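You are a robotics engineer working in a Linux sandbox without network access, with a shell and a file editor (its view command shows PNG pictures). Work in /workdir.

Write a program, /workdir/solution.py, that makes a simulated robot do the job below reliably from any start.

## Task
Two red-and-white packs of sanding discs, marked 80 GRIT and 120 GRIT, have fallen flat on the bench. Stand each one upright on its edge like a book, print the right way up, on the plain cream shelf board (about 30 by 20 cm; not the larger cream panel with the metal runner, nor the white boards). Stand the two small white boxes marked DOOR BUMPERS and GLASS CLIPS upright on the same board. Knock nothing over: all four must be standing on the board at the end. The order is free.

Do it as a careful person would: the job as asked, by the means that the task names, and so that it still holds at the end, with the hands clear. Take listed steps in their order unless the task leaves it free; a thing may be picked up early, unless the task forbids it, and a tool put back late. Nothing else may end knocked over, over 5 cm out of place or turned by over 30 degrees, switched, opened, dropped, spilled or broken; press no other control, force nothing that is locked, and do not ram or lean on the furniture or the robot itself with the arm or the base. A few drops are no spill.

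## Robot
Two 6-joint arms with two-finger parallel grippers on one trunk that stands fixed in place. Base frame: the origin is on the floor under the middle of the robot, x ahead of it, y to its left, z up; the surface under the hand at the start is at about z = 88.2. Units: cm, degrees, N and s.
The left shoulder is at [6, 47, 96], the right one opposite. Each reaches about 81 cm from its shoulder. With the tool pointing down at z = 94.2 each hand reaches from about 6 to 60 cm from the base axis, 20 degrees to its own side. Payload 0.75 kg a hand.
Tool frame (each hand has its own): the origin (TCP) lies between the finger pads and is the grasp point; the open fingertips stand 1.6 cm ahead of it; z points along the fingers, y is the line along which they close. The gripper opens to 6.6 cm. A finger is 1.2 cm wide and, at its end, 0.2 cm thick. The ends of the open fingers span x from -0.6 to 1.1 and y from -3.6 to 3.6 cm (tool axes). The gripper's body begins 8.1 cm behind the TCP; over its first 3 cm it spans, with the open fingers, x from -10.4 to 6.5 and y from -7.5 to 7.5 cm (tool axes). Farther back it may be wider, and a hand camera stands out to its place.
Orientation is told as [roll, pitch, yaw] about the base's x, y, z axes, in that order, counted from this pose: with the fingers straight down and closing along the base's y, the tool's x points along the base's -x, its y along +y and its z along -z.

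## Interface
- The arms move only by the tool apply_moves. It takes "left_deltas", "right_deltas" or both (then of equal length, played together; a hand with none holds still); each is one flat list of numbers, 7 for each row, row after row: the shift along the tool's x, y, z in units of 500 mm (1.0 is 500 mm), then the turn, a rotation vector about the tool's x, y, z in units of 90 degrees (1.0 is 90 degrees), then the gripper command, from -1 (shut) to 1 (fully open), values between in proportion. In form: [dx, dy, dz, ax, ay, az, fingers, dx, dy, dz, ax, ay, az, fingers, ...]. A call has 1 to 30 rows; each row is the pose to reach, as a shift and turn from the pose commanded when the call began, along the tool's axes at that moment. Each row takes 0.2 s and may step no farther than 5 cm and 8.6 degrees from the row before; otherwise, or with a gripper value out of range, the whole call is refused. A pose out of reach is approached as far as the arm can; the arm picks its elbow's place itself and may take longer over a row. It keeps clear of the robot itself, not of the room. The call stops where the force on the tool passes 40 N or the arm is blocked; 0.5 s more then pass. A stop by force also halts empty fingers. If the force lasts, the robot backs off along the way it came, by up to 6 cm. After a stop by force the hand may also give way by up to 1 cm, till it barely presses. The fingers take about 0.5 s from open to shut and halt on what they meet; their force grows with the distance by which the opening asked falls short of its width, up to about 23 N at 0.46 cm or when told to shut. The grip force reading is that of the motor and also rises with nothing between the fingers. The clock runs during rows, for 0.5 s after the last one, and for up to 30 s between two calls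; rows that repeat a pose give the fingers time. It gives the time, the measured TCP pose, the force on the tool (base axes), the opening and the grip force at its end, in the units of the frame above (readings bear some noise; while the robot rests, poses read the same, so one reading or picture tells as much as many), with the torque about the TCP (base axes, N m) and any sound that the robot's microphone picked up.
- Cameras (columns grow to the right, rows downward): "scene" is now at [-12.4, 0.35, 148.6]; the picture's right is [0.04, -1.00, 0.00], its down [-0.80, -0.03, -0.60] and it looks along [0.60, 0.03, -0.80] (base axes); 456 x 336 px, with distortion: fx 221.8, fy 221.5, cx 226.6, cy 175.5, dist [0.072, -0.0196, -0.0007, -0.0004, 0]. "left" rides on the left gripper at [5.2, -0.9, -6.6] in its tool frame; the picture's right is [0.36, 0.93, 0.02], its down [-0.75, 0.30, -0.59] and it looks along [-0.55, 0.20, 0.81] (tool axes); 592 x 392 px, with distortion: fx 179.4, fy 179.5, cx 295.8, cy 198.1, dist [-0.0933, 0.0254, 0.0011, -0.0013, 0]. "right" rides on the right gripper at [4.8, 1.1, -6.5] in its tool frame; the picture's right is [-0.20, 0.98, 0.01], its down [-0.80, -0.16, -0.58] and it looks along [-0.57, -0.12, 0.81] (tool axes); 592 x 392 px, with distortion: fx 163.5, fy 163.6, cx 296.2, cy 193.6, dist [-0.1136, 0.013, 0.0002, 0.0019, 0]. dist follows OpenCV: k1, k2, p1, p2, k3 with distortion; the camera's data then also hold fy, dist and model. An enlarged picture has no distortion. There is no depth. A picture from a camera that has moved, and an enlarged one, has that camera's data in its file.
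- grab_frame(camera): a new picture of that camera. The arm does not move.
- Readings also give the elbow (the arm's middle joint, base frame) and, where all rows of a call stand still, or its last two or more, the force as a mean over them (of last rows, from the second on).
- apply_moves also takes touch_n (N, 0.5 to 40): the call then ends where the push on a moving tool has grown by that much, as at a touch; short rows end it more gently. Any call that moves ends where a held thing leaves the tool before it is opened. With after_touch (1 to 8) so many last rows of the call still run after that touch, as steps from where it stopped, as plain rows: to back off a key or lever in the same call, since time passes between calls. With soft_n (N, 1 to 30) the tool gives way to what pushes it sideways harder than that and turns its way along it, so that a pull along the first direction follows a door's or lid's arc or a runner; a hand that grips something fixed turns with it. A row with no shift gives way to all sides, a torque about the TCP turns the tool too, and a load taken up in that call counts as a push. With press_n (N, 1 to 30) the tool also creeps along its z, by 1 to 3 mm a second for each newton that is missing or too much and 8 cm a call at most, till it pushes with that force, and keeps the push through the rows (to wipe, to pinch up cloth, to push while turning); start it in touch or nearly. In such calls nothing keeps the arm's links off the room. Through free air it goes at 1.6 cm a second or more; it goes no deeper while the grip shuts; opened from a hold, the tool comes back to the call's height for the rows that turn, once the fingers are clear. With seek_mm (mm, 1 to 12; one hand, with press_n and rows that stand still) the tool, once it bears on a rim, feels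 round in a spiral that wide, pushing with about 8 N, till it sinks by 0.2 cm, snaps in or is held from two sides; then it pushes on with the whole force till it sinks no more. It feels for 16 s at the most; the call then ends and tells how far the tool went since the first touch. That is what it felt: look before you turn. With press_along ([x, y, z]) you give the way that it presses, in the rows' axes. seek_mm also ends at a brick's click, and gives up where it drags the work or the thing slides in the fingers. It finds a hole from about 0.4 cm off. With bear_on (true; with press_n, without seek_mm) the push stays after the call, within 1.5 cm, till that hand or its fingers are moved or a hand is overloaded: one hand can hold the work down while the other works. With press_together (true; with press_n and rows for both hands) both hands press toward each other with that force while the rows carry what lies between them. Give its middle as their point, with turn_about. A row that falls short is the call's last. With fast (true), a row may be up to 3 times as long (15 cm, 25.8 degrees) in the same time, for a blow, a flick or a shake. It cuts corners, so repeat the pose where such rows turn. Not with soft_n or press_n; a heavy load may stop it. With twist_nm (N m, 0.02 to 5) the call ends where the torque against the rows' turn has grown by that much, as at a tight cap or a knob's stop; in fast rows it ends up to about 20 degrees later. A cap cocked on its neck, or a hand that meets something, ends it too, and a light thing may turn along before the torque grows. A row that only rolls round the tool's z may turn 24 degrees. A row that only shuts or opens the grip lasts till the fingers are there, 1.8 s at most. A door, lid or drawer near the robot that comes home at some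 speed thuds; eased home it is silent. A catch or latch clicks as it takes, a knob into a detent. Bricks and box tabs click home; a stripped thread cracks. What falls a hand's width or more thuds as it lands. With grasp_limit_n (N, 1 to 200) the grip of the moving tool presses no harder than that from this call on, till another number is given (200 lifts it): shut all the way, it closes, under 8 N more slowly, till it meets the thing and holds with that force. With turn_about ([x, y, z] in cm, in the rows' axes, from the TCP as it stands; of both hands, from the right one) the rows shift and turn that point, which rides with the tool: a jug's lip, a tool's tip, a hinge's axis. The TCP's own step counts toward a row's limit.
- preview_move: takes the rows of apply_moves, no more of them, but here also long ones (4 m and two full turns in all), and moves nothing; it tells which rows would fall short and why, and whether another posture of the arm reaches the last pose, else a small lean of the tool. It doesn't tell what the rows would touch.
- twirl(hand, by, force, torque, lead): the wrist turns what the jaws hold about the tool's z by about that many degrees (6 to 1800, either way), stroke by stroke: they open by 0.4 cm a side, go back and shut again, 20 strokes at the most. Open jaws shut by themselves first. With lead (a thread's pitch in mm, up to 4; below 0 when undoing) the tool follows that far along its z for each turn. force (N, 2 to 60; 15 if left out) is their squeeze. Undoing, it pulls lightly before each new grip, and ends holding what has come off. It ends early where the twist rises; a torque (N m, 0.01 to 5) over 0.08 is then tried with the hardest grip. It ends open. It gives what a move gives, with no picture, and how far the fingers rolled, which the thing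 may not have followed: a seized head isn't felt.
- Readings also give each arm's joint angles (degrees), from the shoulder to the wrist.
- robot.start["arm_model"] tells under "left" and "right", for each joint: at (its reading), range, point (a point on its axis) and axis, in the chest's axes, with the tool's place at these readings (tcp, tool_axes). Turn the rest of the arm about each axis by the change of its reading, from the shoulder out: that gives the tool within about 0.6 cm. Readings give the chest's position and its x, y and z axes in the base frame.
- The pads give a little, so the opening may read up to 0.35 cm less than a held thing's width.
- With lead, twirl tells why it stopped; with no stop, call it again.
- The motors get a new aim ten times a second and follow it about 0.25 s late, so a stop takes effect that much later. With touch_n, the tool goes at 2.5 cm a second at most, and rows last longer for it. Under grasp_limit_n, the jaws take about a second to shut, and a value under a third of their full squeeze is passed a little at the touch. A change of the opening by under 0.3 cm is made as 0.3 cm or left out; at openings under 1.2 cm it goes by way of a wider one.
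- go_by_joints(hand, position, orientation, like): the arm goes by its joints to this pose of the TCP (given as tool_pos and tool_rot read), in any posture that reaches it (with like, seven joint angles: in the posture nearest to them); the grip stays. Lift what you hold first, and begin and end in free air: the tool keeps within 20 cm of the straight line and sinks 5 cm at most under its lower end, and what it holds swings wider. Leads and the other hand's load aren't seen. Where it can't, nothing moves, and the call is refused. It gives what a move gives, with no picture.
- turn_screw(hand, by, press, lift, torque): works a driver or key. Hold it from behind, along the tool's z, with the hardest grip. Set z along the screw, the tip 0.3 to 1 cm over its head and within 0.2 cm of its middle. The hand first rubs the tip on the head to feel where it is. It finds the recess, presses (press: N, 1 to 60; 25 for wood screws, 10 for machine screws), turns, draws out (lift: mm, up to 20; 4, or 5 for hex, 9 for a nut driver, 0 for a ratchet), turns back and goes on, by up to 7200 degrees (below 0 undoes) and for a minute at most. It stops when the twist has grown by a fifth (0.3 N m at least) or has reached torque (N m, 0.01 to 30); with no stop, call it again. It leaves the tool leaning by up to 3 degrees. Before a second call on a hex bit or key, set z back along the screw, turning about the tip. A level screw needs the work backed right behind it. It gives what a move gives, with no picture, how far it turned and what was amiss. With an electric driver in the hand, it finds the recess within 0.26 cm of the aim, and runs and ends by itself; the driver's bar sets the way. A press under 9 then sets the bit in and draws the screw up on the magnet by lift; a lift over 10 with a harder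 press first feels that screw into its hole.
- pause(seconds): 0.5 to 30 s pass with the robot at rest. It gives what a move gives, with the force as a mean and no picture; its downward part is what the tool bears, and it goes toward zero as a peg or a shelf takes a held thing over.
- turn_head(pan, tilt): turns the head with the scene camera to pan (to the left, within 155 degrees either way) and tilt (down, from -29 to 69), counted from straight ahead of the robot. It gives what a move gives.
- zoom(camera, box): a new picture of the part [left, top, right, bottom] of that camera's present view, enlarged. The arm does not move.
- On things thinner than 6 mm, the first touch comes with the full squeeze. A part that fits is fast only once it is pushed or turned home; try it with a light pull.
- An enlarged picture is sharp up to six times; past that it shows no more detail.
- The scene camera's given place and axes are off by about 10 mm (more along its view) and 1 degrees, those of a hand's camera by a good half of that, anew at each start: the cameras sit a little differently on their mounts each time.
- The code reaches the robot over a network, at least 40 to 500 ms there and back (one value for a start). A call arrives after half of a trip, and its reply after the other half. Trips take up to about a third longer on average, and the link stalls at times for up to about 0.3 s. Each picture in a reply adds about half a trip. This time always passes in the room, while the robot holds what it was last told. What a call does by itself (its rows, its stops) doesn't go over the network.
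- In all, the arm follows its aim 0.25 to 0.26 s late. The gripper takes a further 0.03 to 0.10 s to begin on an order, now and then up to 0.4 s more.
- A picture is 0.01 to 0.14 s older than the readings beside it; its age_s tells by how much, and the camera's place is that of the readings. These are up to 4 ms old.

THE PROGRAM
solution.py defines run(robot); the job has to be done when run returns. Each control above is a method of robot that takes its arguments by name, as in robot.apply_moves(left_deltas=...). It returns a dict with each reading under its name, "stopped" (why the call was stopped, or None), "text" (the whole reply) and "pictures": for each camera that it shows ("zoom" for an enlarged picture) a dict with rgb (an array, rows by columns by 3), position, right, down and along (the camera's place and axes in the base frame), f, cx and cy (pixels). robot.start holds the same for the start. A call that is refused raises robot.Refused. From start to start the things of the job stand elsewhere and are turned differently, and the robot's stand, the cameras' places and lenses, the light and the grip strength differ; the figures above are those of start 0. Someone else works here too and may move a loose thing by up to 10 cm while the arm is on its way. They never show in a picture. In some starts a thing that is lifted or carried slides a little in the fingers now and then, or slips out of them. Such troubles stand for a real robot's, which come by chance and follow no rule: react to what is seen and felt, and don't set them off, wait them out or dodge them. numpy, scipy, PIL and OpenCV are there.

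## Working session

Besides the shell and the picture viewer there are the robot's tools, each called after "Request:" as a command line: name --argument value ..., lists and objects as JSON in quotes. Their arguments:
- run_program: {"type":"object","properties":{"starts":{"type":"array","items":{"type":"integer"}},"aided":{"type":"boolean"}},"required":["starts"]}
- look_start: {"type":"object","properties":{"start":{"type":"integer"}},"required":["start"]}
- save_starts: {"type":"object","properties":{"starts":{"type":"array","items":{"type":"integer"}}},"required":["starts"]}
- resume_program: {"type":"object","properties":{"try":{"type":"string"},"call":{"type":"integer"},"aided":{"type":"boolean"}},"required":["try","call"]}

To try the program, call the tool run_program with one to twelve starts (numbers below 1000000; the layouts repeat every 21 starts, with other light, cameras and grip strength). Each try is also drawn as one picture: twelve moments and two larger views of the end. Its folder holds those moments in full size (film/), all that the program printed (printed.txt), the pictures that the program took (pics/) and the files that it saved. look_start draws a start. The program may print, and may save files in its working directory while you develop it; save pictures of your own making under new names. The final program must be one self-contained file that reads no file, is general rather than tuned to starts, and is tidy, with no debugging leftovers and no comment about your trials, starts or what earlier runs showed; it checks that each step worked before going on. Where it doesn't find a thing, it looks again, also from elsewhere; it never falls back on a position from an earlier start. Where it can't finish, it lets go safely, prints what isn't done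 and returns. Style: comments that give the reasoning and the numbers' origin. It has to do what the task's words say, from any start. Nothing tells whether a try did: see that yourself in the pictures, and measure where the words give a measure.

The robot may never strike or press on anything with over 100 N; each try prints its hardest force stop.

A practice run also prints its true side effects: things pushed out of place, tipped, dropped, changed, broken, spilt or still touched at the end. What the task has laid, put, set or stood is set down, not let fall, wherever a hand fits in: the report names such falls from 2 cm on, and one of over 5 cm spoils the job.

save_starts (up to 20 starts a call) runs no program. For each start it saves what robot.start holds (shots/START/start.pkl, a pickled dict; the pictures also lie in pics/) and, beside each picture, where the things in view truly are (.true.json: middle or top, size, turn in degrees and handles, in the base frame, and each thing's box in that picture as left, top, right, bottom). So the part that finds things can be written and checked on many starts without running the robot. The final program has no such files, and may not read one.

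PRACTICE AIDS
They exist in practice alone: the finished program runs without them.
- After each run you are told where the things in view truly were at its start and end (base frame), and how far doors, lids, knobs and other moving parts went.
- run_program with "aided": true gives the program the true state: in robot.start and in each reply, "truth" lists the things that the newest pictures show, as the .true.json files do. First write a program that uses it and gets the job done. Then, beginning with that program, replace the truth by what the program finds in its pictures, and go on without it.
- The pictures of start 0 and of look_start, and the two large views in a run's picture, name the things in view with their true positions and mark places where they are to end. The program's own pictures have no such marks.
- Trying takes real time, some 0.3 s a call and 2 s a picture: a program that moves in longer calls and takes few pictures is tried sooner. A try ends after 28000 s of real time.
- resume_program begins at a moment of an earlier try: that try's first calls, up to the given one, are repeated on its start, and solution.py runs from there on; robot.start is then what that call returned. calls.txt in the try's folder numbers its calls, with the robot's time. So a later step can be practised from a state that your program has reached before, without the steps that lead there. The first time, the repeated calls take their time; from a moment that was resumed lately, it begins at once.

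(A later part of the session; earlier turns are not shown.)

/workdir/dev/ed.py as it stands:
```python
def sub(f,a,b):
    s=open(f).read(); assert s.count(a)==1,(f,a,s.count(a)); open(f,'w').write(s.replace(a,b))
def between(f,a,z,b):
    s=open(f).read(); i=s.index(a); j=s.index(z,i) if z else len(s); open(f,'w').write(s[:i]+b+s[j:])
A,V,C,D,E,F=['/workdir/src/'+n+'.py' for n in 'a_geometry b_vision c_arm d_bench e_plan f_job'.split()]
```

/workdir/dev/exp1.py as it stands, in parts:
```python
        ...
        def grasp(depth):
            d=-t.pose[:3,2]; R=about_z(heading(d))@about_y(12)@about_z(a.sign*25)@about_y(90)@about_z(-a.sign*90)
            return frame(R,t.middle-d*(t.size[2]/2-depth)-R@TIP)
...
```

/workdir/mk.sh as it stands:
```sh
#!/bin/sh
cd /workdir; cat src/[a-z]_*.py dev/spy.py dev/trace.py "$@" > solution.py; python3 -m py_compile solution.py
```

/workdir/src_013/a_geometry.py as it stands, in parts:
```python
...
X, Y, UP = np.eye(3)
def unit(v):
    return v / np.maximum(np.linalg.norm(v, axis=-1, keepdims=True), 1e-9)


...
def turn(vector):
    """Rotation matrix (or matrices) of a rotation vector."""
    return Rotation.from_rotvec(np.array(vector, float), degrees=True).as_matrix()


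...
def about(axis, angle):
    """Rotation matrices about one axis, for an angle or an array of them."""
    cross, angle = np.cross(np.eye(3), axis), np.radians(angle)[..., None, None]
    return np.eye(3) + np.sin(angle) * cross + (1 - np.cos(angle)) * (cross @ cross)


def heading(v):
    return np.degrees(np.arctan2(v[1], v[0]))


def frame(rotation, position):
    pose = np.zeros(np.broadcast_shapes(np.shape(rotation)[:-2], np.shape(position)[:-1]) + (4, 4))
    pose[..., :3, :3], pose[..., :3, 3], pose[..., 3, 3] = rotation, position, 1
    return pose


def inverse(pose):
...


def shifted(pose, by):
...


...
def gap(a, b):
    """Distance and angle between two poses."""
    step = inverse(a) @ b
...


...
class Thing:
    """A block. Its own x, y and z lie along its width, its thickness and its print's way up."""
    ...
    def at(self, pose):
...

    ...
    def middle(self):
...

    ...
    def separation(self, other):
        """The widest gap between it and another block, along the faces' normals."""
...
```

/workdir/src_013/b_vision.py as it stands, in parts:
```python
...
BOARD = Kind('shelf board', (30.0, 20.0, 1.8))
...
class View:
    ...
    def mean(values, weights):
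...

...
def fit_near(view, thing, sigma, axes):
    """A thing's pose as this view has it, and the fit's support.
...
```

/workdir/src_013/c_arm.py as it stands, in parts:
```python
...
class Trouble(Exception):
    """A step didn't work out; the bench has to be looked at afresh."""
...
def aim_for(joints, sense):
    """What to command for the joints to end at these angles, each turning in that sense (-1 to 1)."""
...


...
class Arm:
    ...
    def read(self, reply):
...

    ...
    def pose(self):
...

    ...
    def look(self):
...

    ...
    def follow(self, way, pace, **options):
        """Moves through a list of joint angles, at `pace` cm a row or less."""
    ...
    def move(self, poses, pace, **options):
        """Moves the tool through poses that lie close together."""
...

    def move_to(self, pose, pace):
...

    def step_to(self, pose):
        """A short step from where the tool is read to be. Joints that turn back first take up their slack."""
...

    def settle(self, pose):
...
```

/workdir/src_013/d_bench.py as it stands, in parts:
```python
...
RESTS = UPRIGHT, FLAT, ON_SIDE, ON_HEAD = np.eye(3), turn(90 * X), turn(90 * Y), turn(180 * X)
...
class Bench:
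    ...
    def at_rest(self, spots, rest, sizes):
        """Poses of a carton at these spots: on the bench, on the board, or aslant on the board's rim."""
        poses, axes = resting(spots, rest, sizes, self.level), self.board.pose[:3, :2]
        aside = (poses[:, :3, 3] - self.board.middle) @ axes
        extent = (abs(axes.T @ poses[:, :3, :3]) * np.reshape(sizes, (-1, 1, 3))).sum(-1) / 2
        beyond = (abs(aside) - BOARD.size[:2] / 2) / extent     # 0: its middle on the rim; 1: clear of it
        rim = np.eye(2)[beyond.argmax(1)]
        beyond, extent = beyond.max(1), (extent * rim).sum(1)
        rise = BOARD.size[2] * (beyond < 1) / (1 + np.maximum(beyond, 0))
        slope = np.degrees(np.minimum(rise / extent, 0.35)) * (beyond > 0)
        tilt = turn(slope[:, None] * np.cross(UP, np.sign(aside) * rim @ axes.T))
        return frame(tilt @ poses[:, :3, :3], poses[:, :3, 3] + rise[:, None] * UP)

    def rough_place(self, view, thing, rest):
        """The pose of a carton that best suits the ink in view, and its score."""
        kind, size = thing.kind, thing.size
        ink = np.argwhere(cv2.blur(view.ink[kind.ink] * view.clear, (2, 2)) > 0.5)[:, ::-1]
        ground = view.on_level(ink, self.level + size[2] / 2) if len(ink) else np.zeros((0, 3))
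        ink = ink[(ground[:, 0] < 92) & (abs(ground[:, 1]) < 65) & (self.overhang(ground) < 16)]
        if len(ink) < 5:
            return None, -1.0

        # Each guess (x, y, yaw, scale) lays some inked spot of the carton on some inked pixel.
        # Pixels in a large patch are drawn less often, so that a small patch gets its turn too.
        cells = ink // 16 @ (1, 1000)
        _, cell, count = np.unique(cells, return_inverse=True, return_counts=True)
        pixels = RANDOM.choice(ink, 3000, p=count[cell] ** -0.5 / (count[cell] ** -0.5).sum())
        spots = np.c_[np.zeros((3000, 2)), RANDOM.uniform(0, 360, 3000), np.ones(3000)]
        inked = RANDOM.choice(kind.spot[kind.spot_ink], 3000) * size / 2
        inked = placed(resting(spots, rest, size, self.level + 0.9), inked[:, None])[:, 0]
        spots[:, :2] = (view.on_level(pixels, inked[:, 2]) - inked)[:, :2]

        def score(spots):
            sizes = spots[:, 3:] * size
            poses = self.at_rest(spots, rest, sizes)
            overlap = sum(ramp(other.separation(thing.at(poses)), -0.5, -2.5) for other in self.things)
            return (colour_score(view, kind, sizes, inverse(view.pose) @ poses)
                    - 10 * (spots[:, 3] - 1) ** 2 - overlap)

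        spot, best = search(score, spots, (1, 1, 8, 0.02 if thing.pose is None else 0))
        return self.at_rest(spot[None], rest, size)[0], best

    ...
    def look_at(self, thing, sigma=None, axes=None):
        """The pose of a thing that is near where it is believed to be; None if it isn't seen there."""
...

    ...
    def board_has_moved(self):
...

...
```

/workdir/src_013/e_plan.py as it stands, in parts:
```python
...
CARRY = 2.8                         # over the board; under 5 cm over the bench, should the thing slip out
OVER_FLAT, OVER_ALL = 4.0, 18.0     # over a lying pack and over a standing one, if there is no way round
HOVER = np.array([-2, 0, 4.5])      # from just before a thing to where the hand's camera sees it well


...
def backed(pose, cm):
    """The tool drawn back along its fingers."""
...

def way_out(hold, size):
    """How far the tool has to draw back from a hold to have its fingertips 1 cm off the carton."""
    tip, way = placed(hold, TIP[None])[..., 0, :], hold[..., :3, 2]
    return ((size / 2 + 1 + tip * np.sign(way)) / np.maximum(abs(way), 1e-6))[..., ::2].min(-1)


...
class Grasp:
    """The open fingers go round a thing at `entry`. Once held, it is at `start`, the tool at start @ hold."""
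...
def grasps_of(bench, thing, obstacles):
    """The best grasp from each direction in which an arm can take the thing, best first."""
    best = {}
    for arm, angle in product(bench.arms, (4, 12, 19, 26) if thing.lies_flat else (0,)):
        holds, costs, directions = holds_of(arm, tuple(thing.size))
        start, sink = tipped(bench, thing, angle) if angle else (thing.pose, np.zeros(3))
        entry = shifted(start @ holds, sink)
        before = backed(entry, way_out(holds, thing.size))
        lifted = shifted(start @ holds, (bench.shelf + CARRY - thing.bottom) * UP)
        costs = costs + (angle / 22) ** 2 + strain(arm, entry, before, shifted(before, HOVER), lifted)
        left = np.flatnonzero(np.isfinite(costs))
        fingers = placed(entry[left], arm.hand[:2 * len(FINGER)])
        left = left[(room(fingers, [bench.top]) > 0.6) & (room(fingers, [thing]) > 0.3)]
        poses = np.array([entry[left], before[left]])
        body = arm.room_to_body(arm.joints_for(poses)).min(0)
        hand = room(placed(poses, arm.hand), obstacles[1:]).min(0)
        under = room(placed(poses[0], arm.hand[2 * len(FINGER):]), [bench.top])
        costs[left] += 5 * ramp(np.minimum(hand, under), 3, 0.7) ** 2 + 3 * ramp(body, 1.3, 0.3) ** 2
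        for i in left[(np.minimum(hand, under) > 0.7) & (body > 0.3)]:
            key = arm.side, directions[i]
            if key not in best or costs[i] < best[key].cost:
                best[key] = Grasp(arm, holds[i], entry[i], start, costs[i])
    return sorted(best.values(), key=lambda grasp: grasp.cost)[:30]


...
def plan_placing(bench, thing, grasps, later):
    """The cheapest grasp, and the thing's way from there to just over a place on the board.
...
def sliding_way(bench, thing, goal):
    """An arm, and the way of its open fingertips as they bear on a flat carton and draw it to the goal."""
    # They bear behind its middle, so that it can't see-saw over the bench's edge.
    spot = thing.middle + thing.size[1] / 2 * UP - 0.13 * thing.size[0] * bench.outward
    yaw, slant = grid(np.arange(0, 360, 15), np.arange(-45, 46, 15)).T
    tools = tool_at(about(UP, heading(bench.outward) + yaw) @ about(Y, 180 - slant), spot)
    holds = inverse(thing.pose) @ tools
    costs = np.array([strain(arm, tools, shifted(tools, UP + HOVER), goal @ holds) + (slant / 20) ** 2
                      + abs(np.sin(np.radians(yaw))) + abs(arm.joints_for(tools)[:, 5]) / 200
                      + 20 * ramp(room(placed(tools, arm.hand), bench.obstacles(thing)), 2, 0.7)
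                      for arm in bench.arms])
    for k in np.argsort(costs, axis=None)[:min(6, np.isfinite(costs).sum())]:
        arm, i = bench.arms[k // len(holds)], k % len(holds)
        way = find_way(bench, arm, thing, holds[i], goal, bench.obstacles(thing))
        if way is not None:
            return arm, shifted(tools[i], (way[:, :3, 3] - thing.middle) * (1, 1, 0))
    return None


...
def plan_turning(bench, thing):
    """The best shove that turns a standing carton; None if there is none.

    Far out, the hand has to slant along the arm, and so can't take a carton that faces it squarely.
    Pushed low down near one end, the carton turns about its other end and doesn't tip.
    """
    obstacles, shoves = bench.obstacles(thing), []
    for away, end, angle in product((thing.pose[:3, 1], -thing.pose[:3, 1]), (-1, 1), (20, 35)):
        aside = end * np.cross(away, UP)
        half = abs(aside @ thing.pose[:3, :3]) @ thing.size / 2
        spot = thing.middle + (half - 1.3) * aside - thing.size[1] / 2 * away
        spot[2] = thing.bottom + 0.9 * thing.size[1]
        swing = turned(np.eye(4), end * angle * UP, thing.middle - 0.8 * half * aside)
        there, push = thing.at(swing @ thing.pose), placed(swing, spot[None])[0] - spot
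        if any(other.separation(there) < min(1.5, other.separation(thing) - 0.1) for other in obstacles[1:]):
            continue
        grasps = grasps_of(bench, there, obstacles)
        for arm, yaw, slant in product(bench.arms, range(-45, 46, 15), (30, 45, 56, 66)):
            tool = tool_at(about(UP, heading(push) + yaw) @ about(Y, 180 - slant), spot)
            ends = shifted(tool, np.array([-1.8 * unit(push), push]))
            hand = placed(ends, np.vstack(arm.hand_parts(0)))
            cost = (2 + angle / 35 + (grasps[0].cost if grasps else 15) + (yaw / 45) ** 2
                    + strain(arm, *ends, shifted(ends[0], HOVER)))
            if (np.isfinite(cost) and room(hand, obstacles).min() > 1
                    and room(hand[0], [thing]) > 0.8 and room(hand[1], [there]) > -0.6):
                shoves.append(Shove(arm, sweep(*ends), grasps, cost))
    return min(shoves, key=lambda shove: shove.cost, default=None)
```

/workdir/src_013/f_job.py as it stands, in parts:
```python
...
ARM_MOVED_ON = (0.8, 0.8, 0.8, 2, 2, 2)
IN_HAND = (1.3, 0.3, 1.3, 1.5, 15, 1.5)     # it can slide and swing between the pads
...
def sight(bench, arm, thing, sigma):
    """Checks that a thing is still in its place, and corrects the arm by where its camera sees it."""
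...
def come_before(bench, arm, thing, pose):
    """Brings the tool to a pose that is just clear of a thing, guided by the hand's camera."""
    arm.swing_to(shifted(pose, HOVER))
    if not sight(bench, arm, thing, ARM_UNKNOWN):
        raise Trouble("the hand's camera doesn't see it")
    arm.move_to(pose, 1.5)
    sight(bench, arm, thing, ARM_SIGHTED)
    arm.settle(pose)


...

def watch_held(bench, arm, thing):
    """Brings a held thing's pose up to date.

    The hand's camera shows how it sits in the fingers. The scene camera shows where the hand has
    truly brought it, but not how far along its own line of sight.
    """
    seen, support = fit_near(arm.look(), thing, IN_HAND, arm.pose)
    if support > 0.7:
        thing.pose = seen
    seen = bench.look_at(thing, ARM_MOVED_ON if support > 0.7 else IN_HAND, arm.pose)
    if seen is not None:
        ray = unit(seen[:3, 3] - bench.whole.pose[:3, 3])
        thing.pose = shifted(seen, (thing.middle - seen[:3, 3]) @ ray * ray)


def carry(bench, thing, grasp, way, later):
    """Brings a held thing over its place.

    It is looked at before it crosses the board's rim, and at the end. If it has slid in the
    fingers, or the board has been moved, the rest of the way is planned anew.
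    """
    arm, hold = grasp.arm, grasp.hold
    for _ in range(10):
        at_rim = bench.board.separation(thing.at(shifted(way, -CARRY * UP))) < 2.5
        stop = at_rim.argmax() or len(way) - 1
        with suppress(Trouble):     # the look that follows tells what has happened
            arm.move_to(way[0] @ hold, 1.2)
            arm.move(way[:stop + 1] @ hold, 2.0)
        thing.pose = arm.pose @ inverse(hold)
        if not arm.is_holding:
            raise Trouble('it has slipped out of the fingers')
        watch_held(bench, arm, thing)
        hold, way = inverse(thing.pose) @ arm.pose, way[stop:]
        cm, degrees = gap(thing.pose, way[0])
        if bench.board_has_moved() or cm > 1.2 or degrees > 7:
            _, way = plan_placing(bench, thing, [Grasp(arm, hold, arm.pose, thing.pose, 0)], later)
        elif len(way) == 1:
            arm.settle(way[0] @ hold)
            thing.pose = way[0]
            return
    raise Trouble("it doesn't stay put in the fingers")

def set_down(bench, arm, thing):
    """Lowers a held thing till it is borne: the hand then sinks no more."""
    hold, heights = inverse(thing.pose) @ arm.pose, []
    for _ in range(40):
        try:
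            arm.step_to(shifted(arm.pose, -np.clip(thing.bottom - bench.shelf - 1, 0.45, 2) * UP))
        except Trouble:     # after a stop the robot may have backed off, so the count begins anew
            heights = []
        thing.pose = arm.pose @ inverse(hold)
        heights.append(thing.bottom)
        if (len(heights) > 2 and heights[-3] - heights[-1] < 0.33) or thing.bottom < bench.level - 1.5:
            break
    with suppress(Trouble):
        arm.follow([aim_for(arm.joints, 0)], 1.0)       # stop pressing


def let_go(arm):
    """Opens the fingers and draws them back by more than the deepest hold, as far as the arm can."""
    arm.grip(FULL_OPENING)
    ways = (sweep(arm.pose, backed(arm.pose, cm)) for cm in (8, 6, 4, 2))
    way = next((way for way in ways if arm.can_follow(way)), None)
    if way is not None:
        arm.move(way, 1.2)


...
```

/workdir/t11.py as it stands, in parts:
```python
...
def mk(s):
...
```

View /workdir/v/p.png

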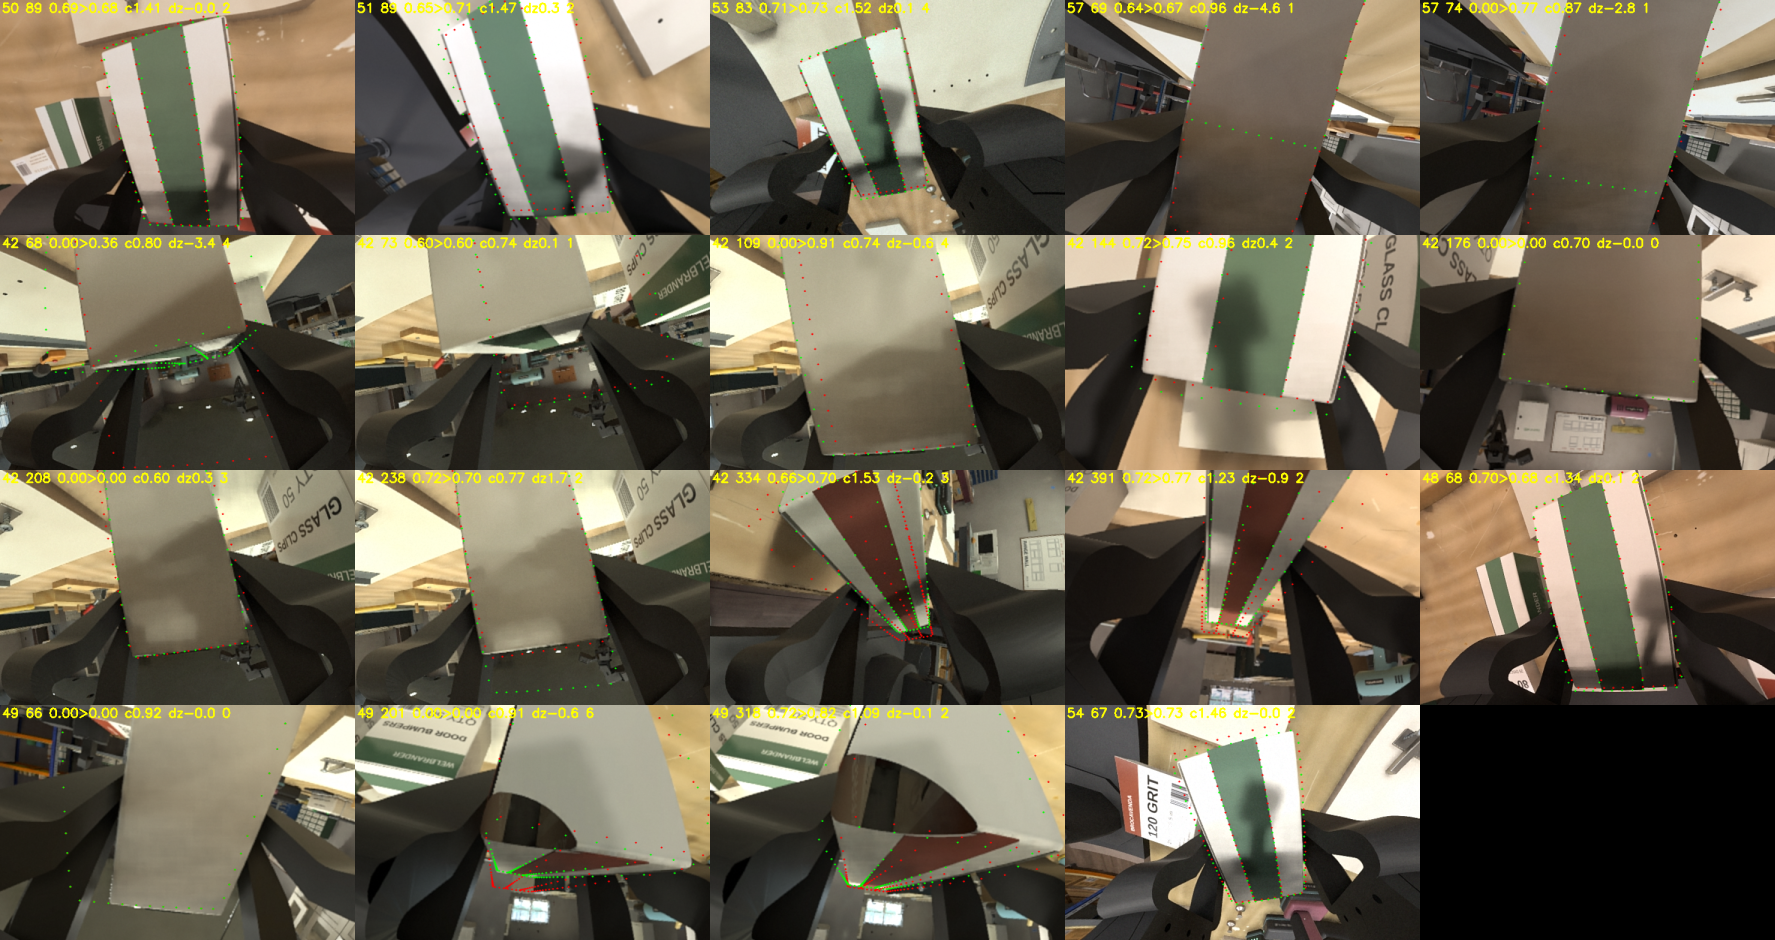

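```bash
cd /workdir && cat > /tmp/e3.py <<'EOF'
exec(open('/workdir/dev/ed.py').read())
sub(E,"HOVER = np.array([-2, 0, 4.5])      # from just before a thing to where the hand's camera sees it well\n","")
sub(E,'''def way_out(hold, size):''','''def hover(pose):
    """From just before a thing to where the hand's camera sees its inked top.

    The camera sits on the tool's x side and looks across the fingers. From underneath it would see
    little but the room, so a hand that slants by more than 45 degrees that way is tipped down.
    """
    excess = np.maximum(np.degrees(np.arcsin(-0.999 * pose[..., 2, 0])) - 45, 0)
    return frame(pose[..., :3, :3] @ about(Y, excess),
                 pose[..., :3, 3] + (-2, 0, 4.5) + np.multiply.outer(excess, (-0.16, 0, 0.06)))


def way_out(hold, size):''')
sub(E,'shifted(before, HOVER)','hover(before)')
sub(E,'shifted(tools, UP + HOVER)','hover(shifted(tools, UP))')
sub(E,'shifted(ends[0], HOVER)','hover(ends[0])')
sub(F,'shifted(pose, HOVER)','hover(pose)')
sub(D,'''    def rough_place(self, view''','''    def expect_at_rest(self, thing):
        """Takes a carton that has left the fingers to rest where it was, on the face that was lowest."""
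        rest = max((rest @ about(UP, angle) for rest in RESTS for angle in (0, 180)),
                   key=lambda rest: rest[2] @ thing.pose[2, :3])
        spot = np.r_[thing.middle[:2], heading(thing.pose[:3, :3] @ rest[0])]
        thing.pose = self.at_rest(spot[None], rest, thing.size)[0]

    def rough_place(self, view''')
between(F,'def watch_held','def let_go','''def watch_held(bench, arm, thing):
    """Brings a held thing's pose up to date; tells whether either camera saw it.

    The hand's camera shows how it sits in the fingers. The scene camera shows where the hand has
    truly brought it, but is the poorer judge of the distance along its own line of sight.
    """
    near, support = fit_near(arm.look(), thing, IN_HAND, arm.pose)
    in_hand = support > 0.7
    if in_hand:
        thing.pose = near
    far = bench.look_at(thing, ARM_MOVED_ON if in_hand else IN_HAND, arm.pose)
    if far is not None:
        ray = unit(far[:3, 3] - bench.whole.pose[:3, 3])
        thing.pose = shifted(far, (0.9 if in_hand else 0.3) * (thing.middle - far[:3, 3]) @ ray * ray)
    return in_hand or far is not None


def carry(bench, thing, grasp, way, later):
    """Brings a held thing over its place.

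    It is looked at before it crosses the board's rim, and at the end. If it has slid in the
    fingers, or the board has been moved, the rest of the way is planned anew.
    """
    arm, hold = grasp.arm, grasp.hold
    for _ in range(10):
        at_rim = bench.board.separation(thing.at(shifted(way, -CARRY * UP))) < 2.5
        stop = at_rim.argmax() or len(way) - 1
        with suppress(Trouble):     # the look that follows tells what has happened
            arm.move_to(way[0] @ hold, 1.2)
            arm.move(way[:stop + 1] @ hold, 2.0)
        thing.pose = arm.pose @ inverse(hold)
        if not arm.is_holding:
            raise Trouble('it has slipped out of the fingers')
        seen = watch_held(bench, arm, thing)
        hold, way = inverse(thing.pose) @ arm.pose, way[stop:]
        cm, degrees = gap(thing.pose, way[0])
        if bench.board_has_moved() or cm > 1.2 or degrees > 7:
            _, way = plan_placing(bench, thing, [Grasp(arm, hold, arm.pose, thing.pose, 0)], later)
        elif len(way) == 1:
            arm.settle(way[0] @ hold)
            thing.pose = way[0]
            return
        elif not seen:      # it may have slid down as far as the bench, so it needs the board's height more
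            way = shifted(way, BOARD.size[2] * UP)
    raise Trouble("it doesn't stay put in the fingers")


def set_down(bench, arm, thing):
    """Lowers a held thing till it is borne: the hand then sinks no more."""
    hold, heights = inverse(thing.pose) @ arm.pose, []
    for _ in range(40):
        try:
            arm.step_to(shifted(arm.pose, -np.clip(thing.bottom - bench.shelf - 1, 0.45, 1.2) * UP))
        except Trouble:     # after a stop the robot may have backed off, so the count begins anew
            heights = []
        thing.pose = arm.pose @ inverse(hold)
        heights.append(arm.pose[2, 3])
        borne = len(heights) > 2 and heights[-3] - heights[-1] < 0.33
        if borne or not arm.is_holding or thing.bottom < bench.level - 1.5:
            break
    with suppress(Trouble):
        arm.follow([aim_for(arm.joints, 0)], 1.0)       # stop pressing


''')
sub(F,'''            set_down(bench, arm, thing)
            let_go(arm)
''','''            set_down(bench, arm, thing)
        bench.expect_at_rest(thing)
        let_go(arm)
''')
EOF
python3 /tmp/e3.py && (OMP_NUM_THREADS=1 python3 t11.py v/a.png 2 5 7 8 13 > /tmp/a.txt 2>&1 & OMP_NUM_THREADS=1 python3 t11.py v/b.png 9 11 18 15 10 > /tmp/b.txt 2>&1; wait); cat /tmp/a.txt /tmp/b.txt | grep -v slide | cut -c1-150
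```

```text
== 2 [51.8 -9.9 89. ]
   push [ 1.7 -4.   0. ] 7.5 []
== 5 [42.4  4.7 88. ]
   push [ 4.2 -4.3  0. ] 4.6 []
== 7 [40.3  8.6 88.5]
   small [75.9 24.5] 12 l slant 70 tip [-1.4  1.3] pitch 90 cost 3.7 spare 12.0 n 25 98.0 gap [] margin 2.0 t [5.7 1.1]
== 8 [41.2 -7.1 89.9]
   push [ 3.9 -1.7  0. ] 3.6 []
== 13 [34.4 -2.2 89.5]
== 9 [40.   3.  88.1]
   push [ 4.8 -3.3  0. ] 4.7 []
== 11 [ 35.1 -13.4  88.4]
   push [ 4.2 -0.5  0. ] 7.3 []
   small [63.  3.] 13 l slant 70 tip [-1.4  1.3] pitch 90 cost 4.0 spare 11.0 n 26 97.0 gap [] margin 2.8 t [4.2 0.9]
   pack  [ 28.3 -41.2] 8 r slant 0 tip [-1.3  4.6] pitch 26 cost 4.1 spare 20.0 n 29 100.0 gap [5. 5.] margin 2.8 t [3.3 0.2]
   pack  [26.9 15.1] 30 r slant -28 tip [1.3 3.8] pitch 26 cost 3.8 spare 3.0 n 27 100.0 gap [ 5.   5.  18.8] margin 2.8 t [0.7 0.1]
== 18 [40.4 -8.5 89.8]
   push [ 5.2 -3.5  0. ] 5.3 []
== 15 [54.   5.9 88.2]
   pack  [ 41.6 -22.9] 30 l slant 42 tip [-3.6  3.4] pitch 12 cost 6.2 spare 3.0 n 28 99.0 gap [4.6 4.3] margin 1.4 t [2.3 0.8]
== 10 [42.8  7.5 88.7]
```

```bash
cd /workdir && cat > /tmp/e4.py <<'EOF'
exec(open('/workdir/dev/ed.py').read())
sub(E,'''    return frame(pose[..., :3, :3] @ about(Y, excess),
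                 pose[..., :3, 3] + (-2, 0, 4.5) + np.multiply.outer(excess, (-0.16, 0, 0.06)))
''','''    return shifted(backed(pose, excess / 6) @ frame(about(Y, excess), np.zeros(3)), (-2, 0, 4.5))
''')
sub(F,'''        bench.expect_at_rest(thing)
        let_go(arm)
''','''            with suppress(Trouble):
                let_go(arm)
        bench.expect_at_rest(thing)
''')
sub(D,'''        rise = BOARD.size[2] * (beyond < 1) / (1 + np.maximum(beyond, 0))
''','''        overlaps = self.board.separation(Thing(None, np.reshape(sizes, (-1, 3)).mean(0), poses)) < -0.2
        rise = BOARD.size[2] * overlaps / (1 + np.maximum(beyond, 0))
''')
EOF
python3 /tmp/e4.py && cat > t21.py <<'EOF'
import sys; a=sys.argv; sys.argv=a[:1]
exec(open('t11.py').read().split("if __name__")[0])
B=mk(2)
for t in B.things:
    for R in (np.eye(3),turn(90*X),turn(-90*X),turn(90*Y),turn(-90*Y),turn(180*Y)):
        p=frame(about(UP,37)@R@turn([4,-6,2]),B.board.middle+(1,2,10)); u=t.at(p); B.expect_at_rest(u); print(round(gap(p,u.pose)[1]),round(u.bottom-B.shelf,2),end=' | ')
    print()
EOF
python3 t21.py; python3 t11.py v/a.png 2 7 11 5 | grep -v slide | cut -c1-150; ./mk.sh
```

```text
7 0.0 | 4 0.0 | 4 0.0 | 6 0.0 | 6 0.0 | 7 0.0 | 
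7 0.0 | 4 0.0 | 4 0.0 | 6 0.0 | 6 0.0 | 7 0.0 | 
7 0.0 | 4 0.0 | 4 0.0 | 6 0.0 | 6 0.0 | 7 0.0 | 
7 0.0 | 4 0.0 | 4 0.0 | 6 0.0 | 6 0.0 | 7 0.0 | 
== 2 [51.8 -9.9 89. ]
   push [ 1.7 -4.   0. ] 7.5 []
== 7 [40.3  8.6 88.5]
   small [75.9 24.5] 12 l slant 70 tip [-1.4  1.3] pitch 90 cost 3.7 spare 12.0 n 28 98.0 gap [] margin 2.0 t [5.6 1.1]
== 11 [ 35.1 -13.4  88.4]
   push [ 4.2 -0.5  0. ] 7.3 []
   small [63.  3.] 13 l slant 70 tip [-1.4  1.3] pitch 90 cost 4.0 spare 11.0 n 26 97.0 gap [] margin 2.8 t [4.2 0.9]
   pack  [ 28.3 -41.2] 8 r slant 0 tip [-1.3  4.6] pitch 26 cost 4.1 spare 20.0 n 30 100.0 gap [5. 5.] margin 2.8 t [3.4 0.2]
   pack  [26.9 15.1] 30 r slant -28 tip [1.3 3.8] pitch 26 cost 3.8 spare 5.0 n 26 100.0 gap [ 5.   5.  18.8] margin 2.8 t [0.7 0.1]
== 5 [42.4  4.7 88. ]
   push [ 4.2 -4.3  0. ] 4.6 []
   pack  [ 27.6 -20.5] 30 r slant 28 tip [0.  4.5] pitch 26 cost 4.3 spare 7.0 n 49 101.0 gap [3.7 3.7 7.4] margin 1.2 t [0.6 0.1]
```

Request:
run_program --starts '[43,56,58,59,60,61,62,49]'

```text
start 43: the program ran to its end; ended at 312 s after 189 calls; force stops 0; side effects: none; picture: runs/015_start43/film.png
truly, at the start (base frame, cm): sanding disc pack middle [33.2, 23.6, 90.3], turned -96.0 degrees; adjustable shelf middle [39.5, -3.4, 89.6], turned 90.0 degrees; sanding disc pack middle [27.6, -30.1, 90.3], turned -96.0 degrees; hardware kit box middle [63.9, 17.4, 93.8], turned -27.0 degrees; hardware kit box middle [44.6, -29.9, 93.8], turned 135.0 degrees; hinge mounting plate middle [66.0, -4.9, 90.8], slid to -0.0 (shut 0.0, open 1.2)
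truly, at the end (base frame, cm): sanding disc pack middle [39.4, 7.1, 97.4], turned 179.0 degrees; adjustable shelf middle [39.5, -3.4, 89.6], turned 90.0 degrees; sanding disc pack middle [33.4, -8.2, 97.4], turned 90.0 degrees; hardware kit box middle [43.2, -2.1, 95.6], turned -90.0 degrees; hardware kit box middle [42.7, -14.1, 95.6], turned -180.0 degrees; impact driver direction switch middle [62.3, -47.1, 111.8], turned to -25.0 degrees (shut -25.0, open 25.0); cabinet knob middle [48.8, -64.9, 90.1], turned -132.0 degrees; carpenter pencil middle [42.9, 71.7, 89.1], turned -128.0 degrees; impact driver middle [66.9, -46.7, 102.3], turned 4.0 degrees; cabinet knob middle [56.5, -55.7, 90.1], turned -143.0 degrees; cordless drill direction switch middle [68.2, 48.2, 111.8], turned to -25.0 degrees (shut -25.0, open 25.0); bar pull middle [52.0, 71.1, 89.3], turned -102.0 degrees; slab drawer front middle [29.8, -82.6, 89.7], turned -100.0 degrees; cordless drill middle [75.2, 47.0, 102.3], turned -10.0 degrees; battery pack middle [64.9, -46.9, 91.2], turned 4.0 degrees; battery pack middle [64.4, -64.5, 91.2], turned -4.0 degrees
truly, parts that move: hinge mounting plate slides from 0 (shut) to 12 (open) mm: -0 at the start, -0 to -0 on the way, -0 at the end; cordless drill direction switch turns from -25 (shut) to 25 (open) degrees: -25 at the start, -25 to -25 on the way, -25 at the end; impact driver direction switch turns from -25 (shut) to 25 (open) degrees: -25 at the start, -25 to -25 on the way, -25 at the end; impact driver trigger slides from 0 (shut) to 8 (open) mm: -0 at the start, -0 to -0 on the way, -0 at the end; toggle clamp lever turns from 0 (shut) to 80 (open) degrees: 80 at the start, 80 to 80 on the way, 80 at the end; front hinge plate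 screw slides from 0 (shut) to 12 (open) mm: 0 at the start, 0 to 0 on the way, 0 at the end; back hinge plate screw slides from 0 (shut) to 12 (open) mm: 0 at the start, 0 to 0 on the way, 0 at the end; cordless drill trigger slides from 0 (shut) to 8 (open) mm: -0 at the start, -0 to -0 on the way, -0 at the end
Done: both packs and both boxes stand upright on the board.

start 56: the program ran to its end; ended at 265 s after 203 calls; force stops 0; side effects: none; picture: runs/015_start56/film.png
truly, at the start (base frame, cm): sanding disc pack middle [31.4, 18.6, 89.5], turned -79.0 degrees; adjustable shelf middle [39.7, -9.6, 88.8], turned 179.0 degrees; sanding disc pack middle [26.1, -35.1, 89.5], turned -94.0 degrees; hardware kit box middle [46.6, -33.9, 93.3], turned 38.0 degrees; hardware kit box middle [47.4, 11.0, 93.3], turned -38.0 degrees; hinge mounting plate middle [63.3, -16.0, 90.1], slid to -0.0 (shut 0.0, open 1.2)
truly, at the end (base frame, cm): 
truly, parts that move: hinge mounting plate slides from 0 (shut) to 12 (open) mm: -0 at the start, -0 to -0 on the way, -0 at the end; impact driver direction switch turns from -25 (shut) to 25 (open) degrees: -25 at the start, -25 to -25 on the way, -25 at the end; cordless drill direction switch turns from -25 (shut) to 25 (open) degrees: -25 at the start, -25 to -25 on the way, -25 at the end; toggle clamp lever turns from 0 (shut) to 80 (open) degrees: 80 at the start, 80 to 80 on the way, 80 at the end; cordless drill trigger slides from 0 (shut) to 8 (open) mm: -0 at the start, -0 to -0 on the way, -0 at the end; front hinge plate screw slides from 0 (shut) to 12 (open) mm: 0 at the start, 0 to 0 on the way, 0 at the end; back hinge plate screw slides from 0 (shut) to 12 (open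) mm: 0 at the start, 0 to 0 on the way, 0 at the end
Done: both packs and both boxes stand upright on the board.

start 58: the program ran to its end; ended at 303 s after 221 calls; force stops 0; side effects: none; picture: runs/015_start58/film.png
truly, at the start (base frame, cm): sanding disc pack middle [30.6, 32.6, 88.9], turned -85.0 degrees; adjustable shelf middle [47.1, 6.6, 88.4], turned -88.0 degrees; sanding disc pack middle [35.1, -21.2, 88.9], turned -85.0 degrees; hardware kit box middle [56.9, -25.8, 92.5], turned 133.0 degrees; hardware kit box middle [51.5, 32.4, 92.5], turned 130.0 degrees; hinge mounting plate middle [67.6, 0.2, 89.6], slid to -0.0 (shut 0.0, open 1.2)
truly, at the end (base frame, cm): sanding disc pack middle [46.8, 17.4, 95.9], turned -177.0 degrees; adjustable shelf middle [47.1, 6.6, 88.4], turned -88.0 degrees; sanding disc pack middle [40.1, -1.1, 95.9], turned 92.0 degrees; hardware kit box middle [50.2, -2.8, 94.3], turned -178.0 degrees; hardware kit box middle [49.3, 7.7, 94.3], turned 107.0 degrees; cordless drill direction switch middle [60.2, 63.3, 110.5], turned to -25.0 degrees (shut -25.0, open 25.0); cordless drill middle [67.3, 63.3, 101.1], turned 1.0 degrees; slab drawer front middle [45.1, -71.7, 88.4], turned -90.0 degrees; battery pack middle [62.8, 63.3, 90.0], turned 1.0 degrees; bar pull middle [34.8, 86.1, 88.0], turned -85.0 degrees; cabinet knob middle [65.2, -45.8, 88.8], turned -133.0 degrees
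truly, parts that move: hinge mounting plate slides from 0 (shut) to 12 (open) mm: -0 at the start, -0 to -0 on the way, -0 at the end; cordless drill direction switch turns from -25 (shut) to 25 (open) degrees: -25 at the start, -25 to -25 on the way, -25 at the end; cordless drill trigger slides from 0 (shut) to 8 (open) mm: -0 at the start, -0 to -0 on the way, -0 at the end; impact driver direction switch turns from -25 (shut) to 25 (open) degrees: -25 at the start, -25 to -25 on the way, -25 at the end; impact driver trigger slides from 0 (shut) to 8 (open) mm: -0 at the start, -0 to -0 on the way, -0 at the end; right runner screw slides from 0 (shut) to 12 (open) mm: 0 at the start, 0 to 0 on the way, 0 at the end; front hinge plate screw slides from 0 (shut) to 12 (open) mm: 0 at the start, 0 to 0 on the way, 0 at the end; drawer runner rail slides from 0 (shut) to 12 (open) mm: -0 at the start, -0 to -0 on the way, -0 at the end
Trouble with a pack of sanding discs: it has been moved. Looking again.
Done: both packs and both boxes stand upright on the board.

start 59: the program ran to its end; ended at 314 s after 218 calls; force stops 0; side effects: none; picture: runs/015_start59/film.png
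truly, at the start (base frame, cm): sanding disc pack middle [33.8, 32.7, 89.7], turned -87.0 degrees; adjustable shelf middle [43.5, 4.8, 89.1], turned 100.0 degrees; sanding disc pack middle [36.5, -21.2, 89.7], turned -87.0 degrees; hardware kit box middle [64.2, 21.7, 93.3], turned 117.0 degrees; hardware kit box middle [56.8, -24.7, 93.3], turned -14.0 degrees
truly, at the end (base frame, cm): sanding disc pack middle [41.5, 15.3, 96.5], turned -170.0 degrees; adjustable shelf middle [43.5, 4.8, 89.1], turned 100.0 degrees; sanding disc pack middle [37.6, -3.6, 96.5], turned 100.0 degrees; hardware kit box middle [48.2, 5.5, 95.1], turned 101.0 degrees; hardware kit box middle [49.2, -5.1, 95.1], turned 9.0 degrees; cordless drill direction switch middle [64.3, 62.4, 111.2], turned to -25.0 degrees (shut -25.0, open 25.0); slab drawer front middle [48.6, -71.8, 89.1], turned -98.0 degrees; cordless drill middle [71.4, 62.2, 101.8], turned -1.0 degrees; carpenter pencil middle [33.7, 85.8, 88.5], turned -87.0 degrees; bar pull middle [39.7, 86.1, 88.7], turned -87.0 degrees; battery pack middle [66.9, 62.3, 90.7], turned -1.0 degrees; cabinet knob middle [66.9, -54.1, 89.6], turned -39.0 degrees
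truly, parts that move: cordless drill direction switch turns from -25 (shut) to 25 (open) degrees: -25 at the start, -25 to -25 on the way, -25 at the end; cordless drill trigger slides from 0 (shut) to 8 (open) mm: -0 at the start, -0 to -0 on the way, -0 at the end; toggle clamp lever turns from 0 (shut) to 80 (open) degrees: 80 at the start, 80 to 80 on the way, 80 at the end; hinge mounting plate slides from 0 (shut) to 12 (open) mm: -0 at the start, -0 to -0 on the way, -0 at the end; left dowel slides from 0 (shut) to 14 (open) mm: -0 at the start, -0 to -0 on the way, -0 at the end; right dowel slides from 0 (shut) to 14 (open) mm: -0 at the start, -0 to -0 on the way, -0 at the end; drawer runner rail slides from 0 (shut) to 12 (open) mm: -0 at the start, -0 to -0 on the way, -0 at the end; left runner screw slides from 0 (shut) to 12 (open) mm: 12 at the start, 12 to 12 on the way, 12 at the end
Done: both packs and both boxes stand upright on the board.

start 60: the program ran to its end; ended at 393 s after 285 calls; force stops 0; side effects: none; picture: runs/015_start60/film.png
truly, at the start (base frame, cm): sanding disc pack middle [31.4, 20.5, 90.4], turned -78.0 degrees; adjustable shelf middle [40.4, -8.5, 89.8], turned 94.0 degrees; sanding disc pack middle [26.4, -32.9, 90.4], turned -94.0 degrees; hardware kit box middle [45.4, -43.7, 94.4], turned 23.0 degrees; hardware kit box middle [56.3, 15.9, 94.4], turned -121.0 degrees; impact driver direction switch middle [61.7, -48.7, 111.9], turned to -25.0 degrees (shut -25.0, open 25.0); hinge mounting plate middle [64.2, -13.6, 91.0], slid to -0.0 (shut 0.0, open 1.2)
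truly, at the end (base frame, cm): sanding disc pack middle [33.5, -6.5, 97.5], turned -86.0 degrees; adjustable shelf middle [40.4, -8.5, 89.8], turned 94.0 degrees; sanding disc pack middle [39.5, -20.2, 97.5], turned 4.0 degrees; hardware kit box middle [43.3, -11.9, 96.2], turned 4.0 degrees; hardware kit box middle [43.9, -1.1, 96.2], turned -86.0 degrees; impact driver direction switch middle [61.7, -48.7, 111.9], turned to -25.0 degrees (shut -25.0, open 25.0); cabinet knob middle [46.7, -58.6, 90.2], turned -132.0 degrees; cordless drill direction switch middle [64.3, 46.8, 111.9], turned to -25.0 degrees (shut -25.0, open 25.0); carpenter pencil middle [36.7, 73.6, 89.2], turned 86.0 degrees; impact driver middle [66.3, -48.2, 102.5], turned 6.0 degrees; bar pull middle [42.6, 73.2, 89.4], turned -94.0 degrees; cordless drill middle [71.3, 45.8, 102.5], turned -8.0 degrees; cabinet knob middle [52.6, -73.8, 90.2], turned -147.0 degrees; slab drawer front middle [32.0, -83.0, 89.8], turned -112.0 degrees; cordless drill trigger middle [68.5, 46.2, 103.6], slid to -0.0 (shut 0.0, open 0.8); battery pack middle [64.3, -48.4, 91.4], turned 6.0 degrees
truly, parts that move: impact driver direction switch turns from -25 (shut) to 25 (open) degrees: -25 at the start, -25 to -25 on the way, -25 at the end; hinge mounting plate slides from 0 (shut) to 12 (open) mm: -0 at the start, -0 to -0 on the way, -0 at the end; cordless drill direction switch turns from -25 (shut) to 25 (open) degrees: -25 at the start, -25 to -25 on the way, -25 at the end; impact driver trigger slides from 0 (shut) to 8 (open) mm: -0 at the start, -0 to -0 on the way, -0 at the end; cordless drill trigger slides from 0 (shut) to 8 (open) mm: -0 at the start, -0 to -0 on the way, -0 at the end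; toggle clamp lever turns from 0 (shut) to 80 (open) degrees: 80 at the start, 80 to 80 on the way, 80 at the end; front hinge plate screw slides from 0 (shut) to 12 (open) mm: 0 at the start, 0 to 0 on the way, 0 at the end; back hinge plate screw slides from 0 (shut) to 12 (open) mm: 0 at the start, 0 to 0 on the way, 0 at the end
Trouble with a pack of sanding discs: it has slipped out of the fingers. Looking again.
Done: both packs and both boxes stand upright on the board.

start 61: the program ran to its end; ended at 325 s after 190 calls; force stops 0; side effects: none; picture: runs/015_start61/film.png
truly, at the start (base frame, cm): sanding disc pack middle [26.7, 22.5, 89.4], turned -90.0 degrees; adjustable shelf middle [34.0, -2.0, 88.8], turned -2.0 degrees; sanding disc pack middle [26.3, -31.5, 89.4], turned -90.0 degrees; hardware kit box middle [42.9, -27.5, 93.5], turned 49.0 degrees; hardware kit box middle [46.7, 19.3, 93.5], turned 173.0 degrees; impact driver direction switch middle [62.4, -44.1, 111.0], turned to -25.0 degrees (shut -25.0, open 25.0); hinge mounting plate middle [62.7, -7.6, 90.1], slid to -0.0 (shut 0.0, open 1.2); impact driver middle [66.9, -43.4, 101.6], turned 10.0 degrees
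truly, at the end (base frame, cm): sanding disc pack middle [22.8, -2.0, 96.9], turned 87.0 degrees; adjustable shelf middle [34.0, -2.0, 88.8], turned -2.0 degrees; sanding disc pack middle [30.4, -1.9, 96.9], turned 88.0 degrees; hardware kit box middle [40.7, -8.1, 95.3], turned -2.0 degrees; hardware kit box middle [40.6, 2.3, 95.3], turned 178.0 degrees; cordless drill middle [66.1, 50.7, 101.6], turned -4.0 degrees; cabinet knob middle [48.7, -55.9, 89.4], turned -49.0 degrees; slab drawer front middle [35.4, -74.0, 88.9], turned -76.0 degrees; carpenter pencil middle [27.0, 74.1, 88.3], turned -96.0 degrees; impact driver middle [66.9, -43.4, 101.6], turned 10.0 degrees; cabinet knob middle [53.3, -69.4, 89.4], turned -144.0 degrees; bar pull middle [37.0, 80.1, 88.5], turned -79.0 degrees; battery pack middle [61.6, 51.1, 90.4], turned -4.0 degrees; battery pack middle [64.9, -43.7, 90.4], turned 10.0 degrees; battery pack middle [66.4, -61.3, 90.4], turned 25.0 degrees; battery pack middle [58.9, 86.0, 102.9], turned -170.0 degrees
truly, parts that move: impact driver direction switch turns from -25 (shut) to 25 (open) degrees: -25 at the start, -25 to -25 on the way, -25 at the end; hinge mounting plate slides from 0 (shut) to 12 (open) mm: -0 at the start, -0 to -0 on the way, -0 at the end; cordless drill direction switch turns from -25 (shut) to 25 (open) degrees: -25 at the start, -25 to -25 on the way, -25 at the end; impact driver trigger slides from 0 (shut) to 8 (open) mm: -0 at the start, -0 to -0 on the way, -0 at the end; cordless drill trigger slides from 0 (shut) to 8 (open) mm: -0 at the start, -0 to -0 on the way, -0 at the end; toggle clamp lever turns from 0 (shut) to 80 (open) degrees: 80 at the start, 80 to 80 on the way, 80 at the end; front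 hinge plate screw slides from 0 (shut) to 12 (open) mm: 0 at the start, 0 to 0 on the way, 0 at the end; back hinge plate screw slides from 0 (shut) to 12 (open) mm: 0 at the start, 0 to 0 on the way, 0 at the end
Done: both packs and both boxes stand upright on the board.

start 62: the program ran to its end; ended at 331 s after 211 calls; force stops 0; side effects: none; picture: runs/015_start62/film.png
truly, at the start (base frame, cm): sanding disc pack middle [26.3, 26.1, 89.9], turned -89.0 degrees; adjustable shelf middle [37.0, 1.5, 89.2], turned -83.0 degrees; sanding disc pack middle [26.9, -27.9, 89.9], turned -89.0 degrees; hardware kit box middle [41.6, -27.4, 93.7], turned -57.0 degrees; hardware kit box middle [51.0, 20.4, 93.7], turned -88.0 degrees; hinge mounting plate middle [62.3, -5.3, 90.4], slid to -0.0 (shut 0.0, open 1.2)
truly, at the end (base frame, cm): sanding disc pack middle [35.2, 12.1, 97.4], turned 8.0 degrees; adjustable shelf middle [37.0, 1.5, 89.2], turned -83.0 degrees; sanding disc pack middle [38.5, -8.9, 97.4], turned 8.0 degrees; hardware kit box middle [32.8, -0.3, 95.5], turned -84.0 degrees; hardware kit box middle [41.9, 2.4, 95.5], turned -82.0 degrees; cordless drill middle [64.9, 54.7, 101.9], turned -3.0 degrees; cabinet knob middle [49.9, -56.7, 89.7], turned -113.0 degrees; impact driver direction switch middle [62.9, -40.3, 111.4], turned to -25.0 degrees (shut -25.0, open 25.0); cabinet knob middle [50.6, -64.9, 89.7], turned -95.0 degrees; slab drawer front middle [35.3, -78.3, 89.3], turned -92.0 degrees; impact driver middle [67.4, -39.4, 101.9], turned 11.0 degrees; carpenter pencil middle [25.9, 79.6, 88.7], turned 96.0 degrees; battery pack middle [60.4, 54.9, 90.8], turned -3.0 degrees; bar pull middle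 [35.9, 80.6, 88.9], turned -86.0 degrees; impact driver trigger middle [67.1, -39.5, 103.1], slid to -0.0 (shut 0.0, open 0.8); battery pack middle [67.6, -56.9, 90.8], turned -29.0 degrees
truly, parts that move: hinge mounting plate slides from 0 (shut) to 12 (open) mm: -0 at the start, -0 to -0 on the way, -0 at the end; cordless drill direction switch turns from -25 (shut) to 25 (open) degrees: -25 at the start, -25 to -25 on the way, -25 at the end; impact driver direction switch turns from -25 (shut) to 25 (open) degrees: -25 at the start, -25 to -25 on the way, -25 at the end; impact driver trigger slides from 0 (shut) to 8 (open) mm: -0 at the start, -0 to -0 on the way, -0 at the end; cordless drill trigger slides from 0 (shut) to 8 (open) mm: -0 at the start, -0 to -0 on the way, -0 at the end; toggle clamp lever turns from 0 (shut) to 80 (open) degrees: 80 at the start, 80 to 80 on the way, 80 at the end; front hinge plate screw slides from 0 (shut) to 12 (open) mm: 0 at the start, 0 to 0 on the way, 0 at the end; back hinge plate screw slides from 0 (shut) to 12 (open) mm: 0 at the start, 0 to 0 on the way, 0 at the end
Done: both packs and both boxes stand upright on the board.

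start 49: the program ran to its end; ended at 351 s after 212 calls; force stops 0; side effects: none; picture: runs/015_start49/film.png
truly, at the start (base frame, cm): sanding disc pack middle [37.7, 36.5, 89.2], turned -96.0 degrees; adjustable shelf middle [40.3, 8.6, 88.5], turned -95.0 degrees; sanding disc pack middle [32.1, -17.2, 89.2], turned -96.0 degrees; hardware kit box middle [75.9, 24.5, 93.0], turned 3.0 degrees; hardware kit box middle [50.2, -14.1, 93.0], turned 167.0 degrees; hinge mounting plate middle [64.3, -3.3, 89.7], slid to -0.0 (shut 0.0, open 1.2)
truly, at the end (base frame, cm): sanding disc pack middle [40.8, 19.0, 96.0], turned 176.0 degrees; adjustable shelf middle [40.3, 8.6, 88.5], turned -95.0 degrees; sanding disc pack middle [33.7, 6.5, 96.0], turned -96.0 degrees; hardware kit box middle [45.3, 8.3, 94.8], turned -95.0 degrees; hardware kit box middle [42.8, -2.3, 94.8], turned 175.0 degrees; slab drawer front middle [40.4, -66.1, 88.6], turned -138.0 degrees; cabinet knob middle [54.2, -50.1, 88.9], turned -47.0 degrees; cabinet knob middle [58.7, -54.5, 88.9], turned -91.0 degrees; impact driver direction switch middle [66.6, -34.2, 110.7], turned to -25.0 degrees (shut -25.0, open 25.0); cordless drill direction switch middle [72.5, 61.1, 110.7], turned to -25.0 degrees (shut -25.0, open 25.0); impact driver middle [71.1, -33.9, 101.2], turned 4.0 degrees; battery pack middle [66.1, -64.8, 90.1], turned 11.0 degrees
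truly, parts that move: hinge mounting plate slides from 0 (shut) to 12 (open) mm: -0 at the start, -0 to -0 on the way, -0 at the end; impact driver direction switch turns from -25 (shut) to 25 (open) degrees: -25 at the start, -25 to -25 on the way, -25 at the end; cordless drill direction switch turns from -25 (shut) to 25 (open) degrees: -25 at the start, -25 to -25 on the way, -25 at the end; left runner screw slides from 0 (shut) to 12 (open) mm: 12 at the start, 12 to 12 on the way, 12 at the end; toggle clamp lever turns from 0 (shut) to 80 (open) degrees: 80 at the start, 80 to 80 on the way, 80 at the end; drawer runner rail slides from 0 (shut) to 12 (open) mm: -0 at the start, -0 to -0 on the way, -0 at the end; right dowel slides from 0 (shut) to 14 (open) mm: -0 at the start, -0 to -0 on the way, -0 at the end; cordless drill trigger slides from 0 (shut) to 8 (open) mm: -0 at the start, -0 to -0 on the way, -0 at the end
Done: both packs and both boxes stand upright on the board.
```

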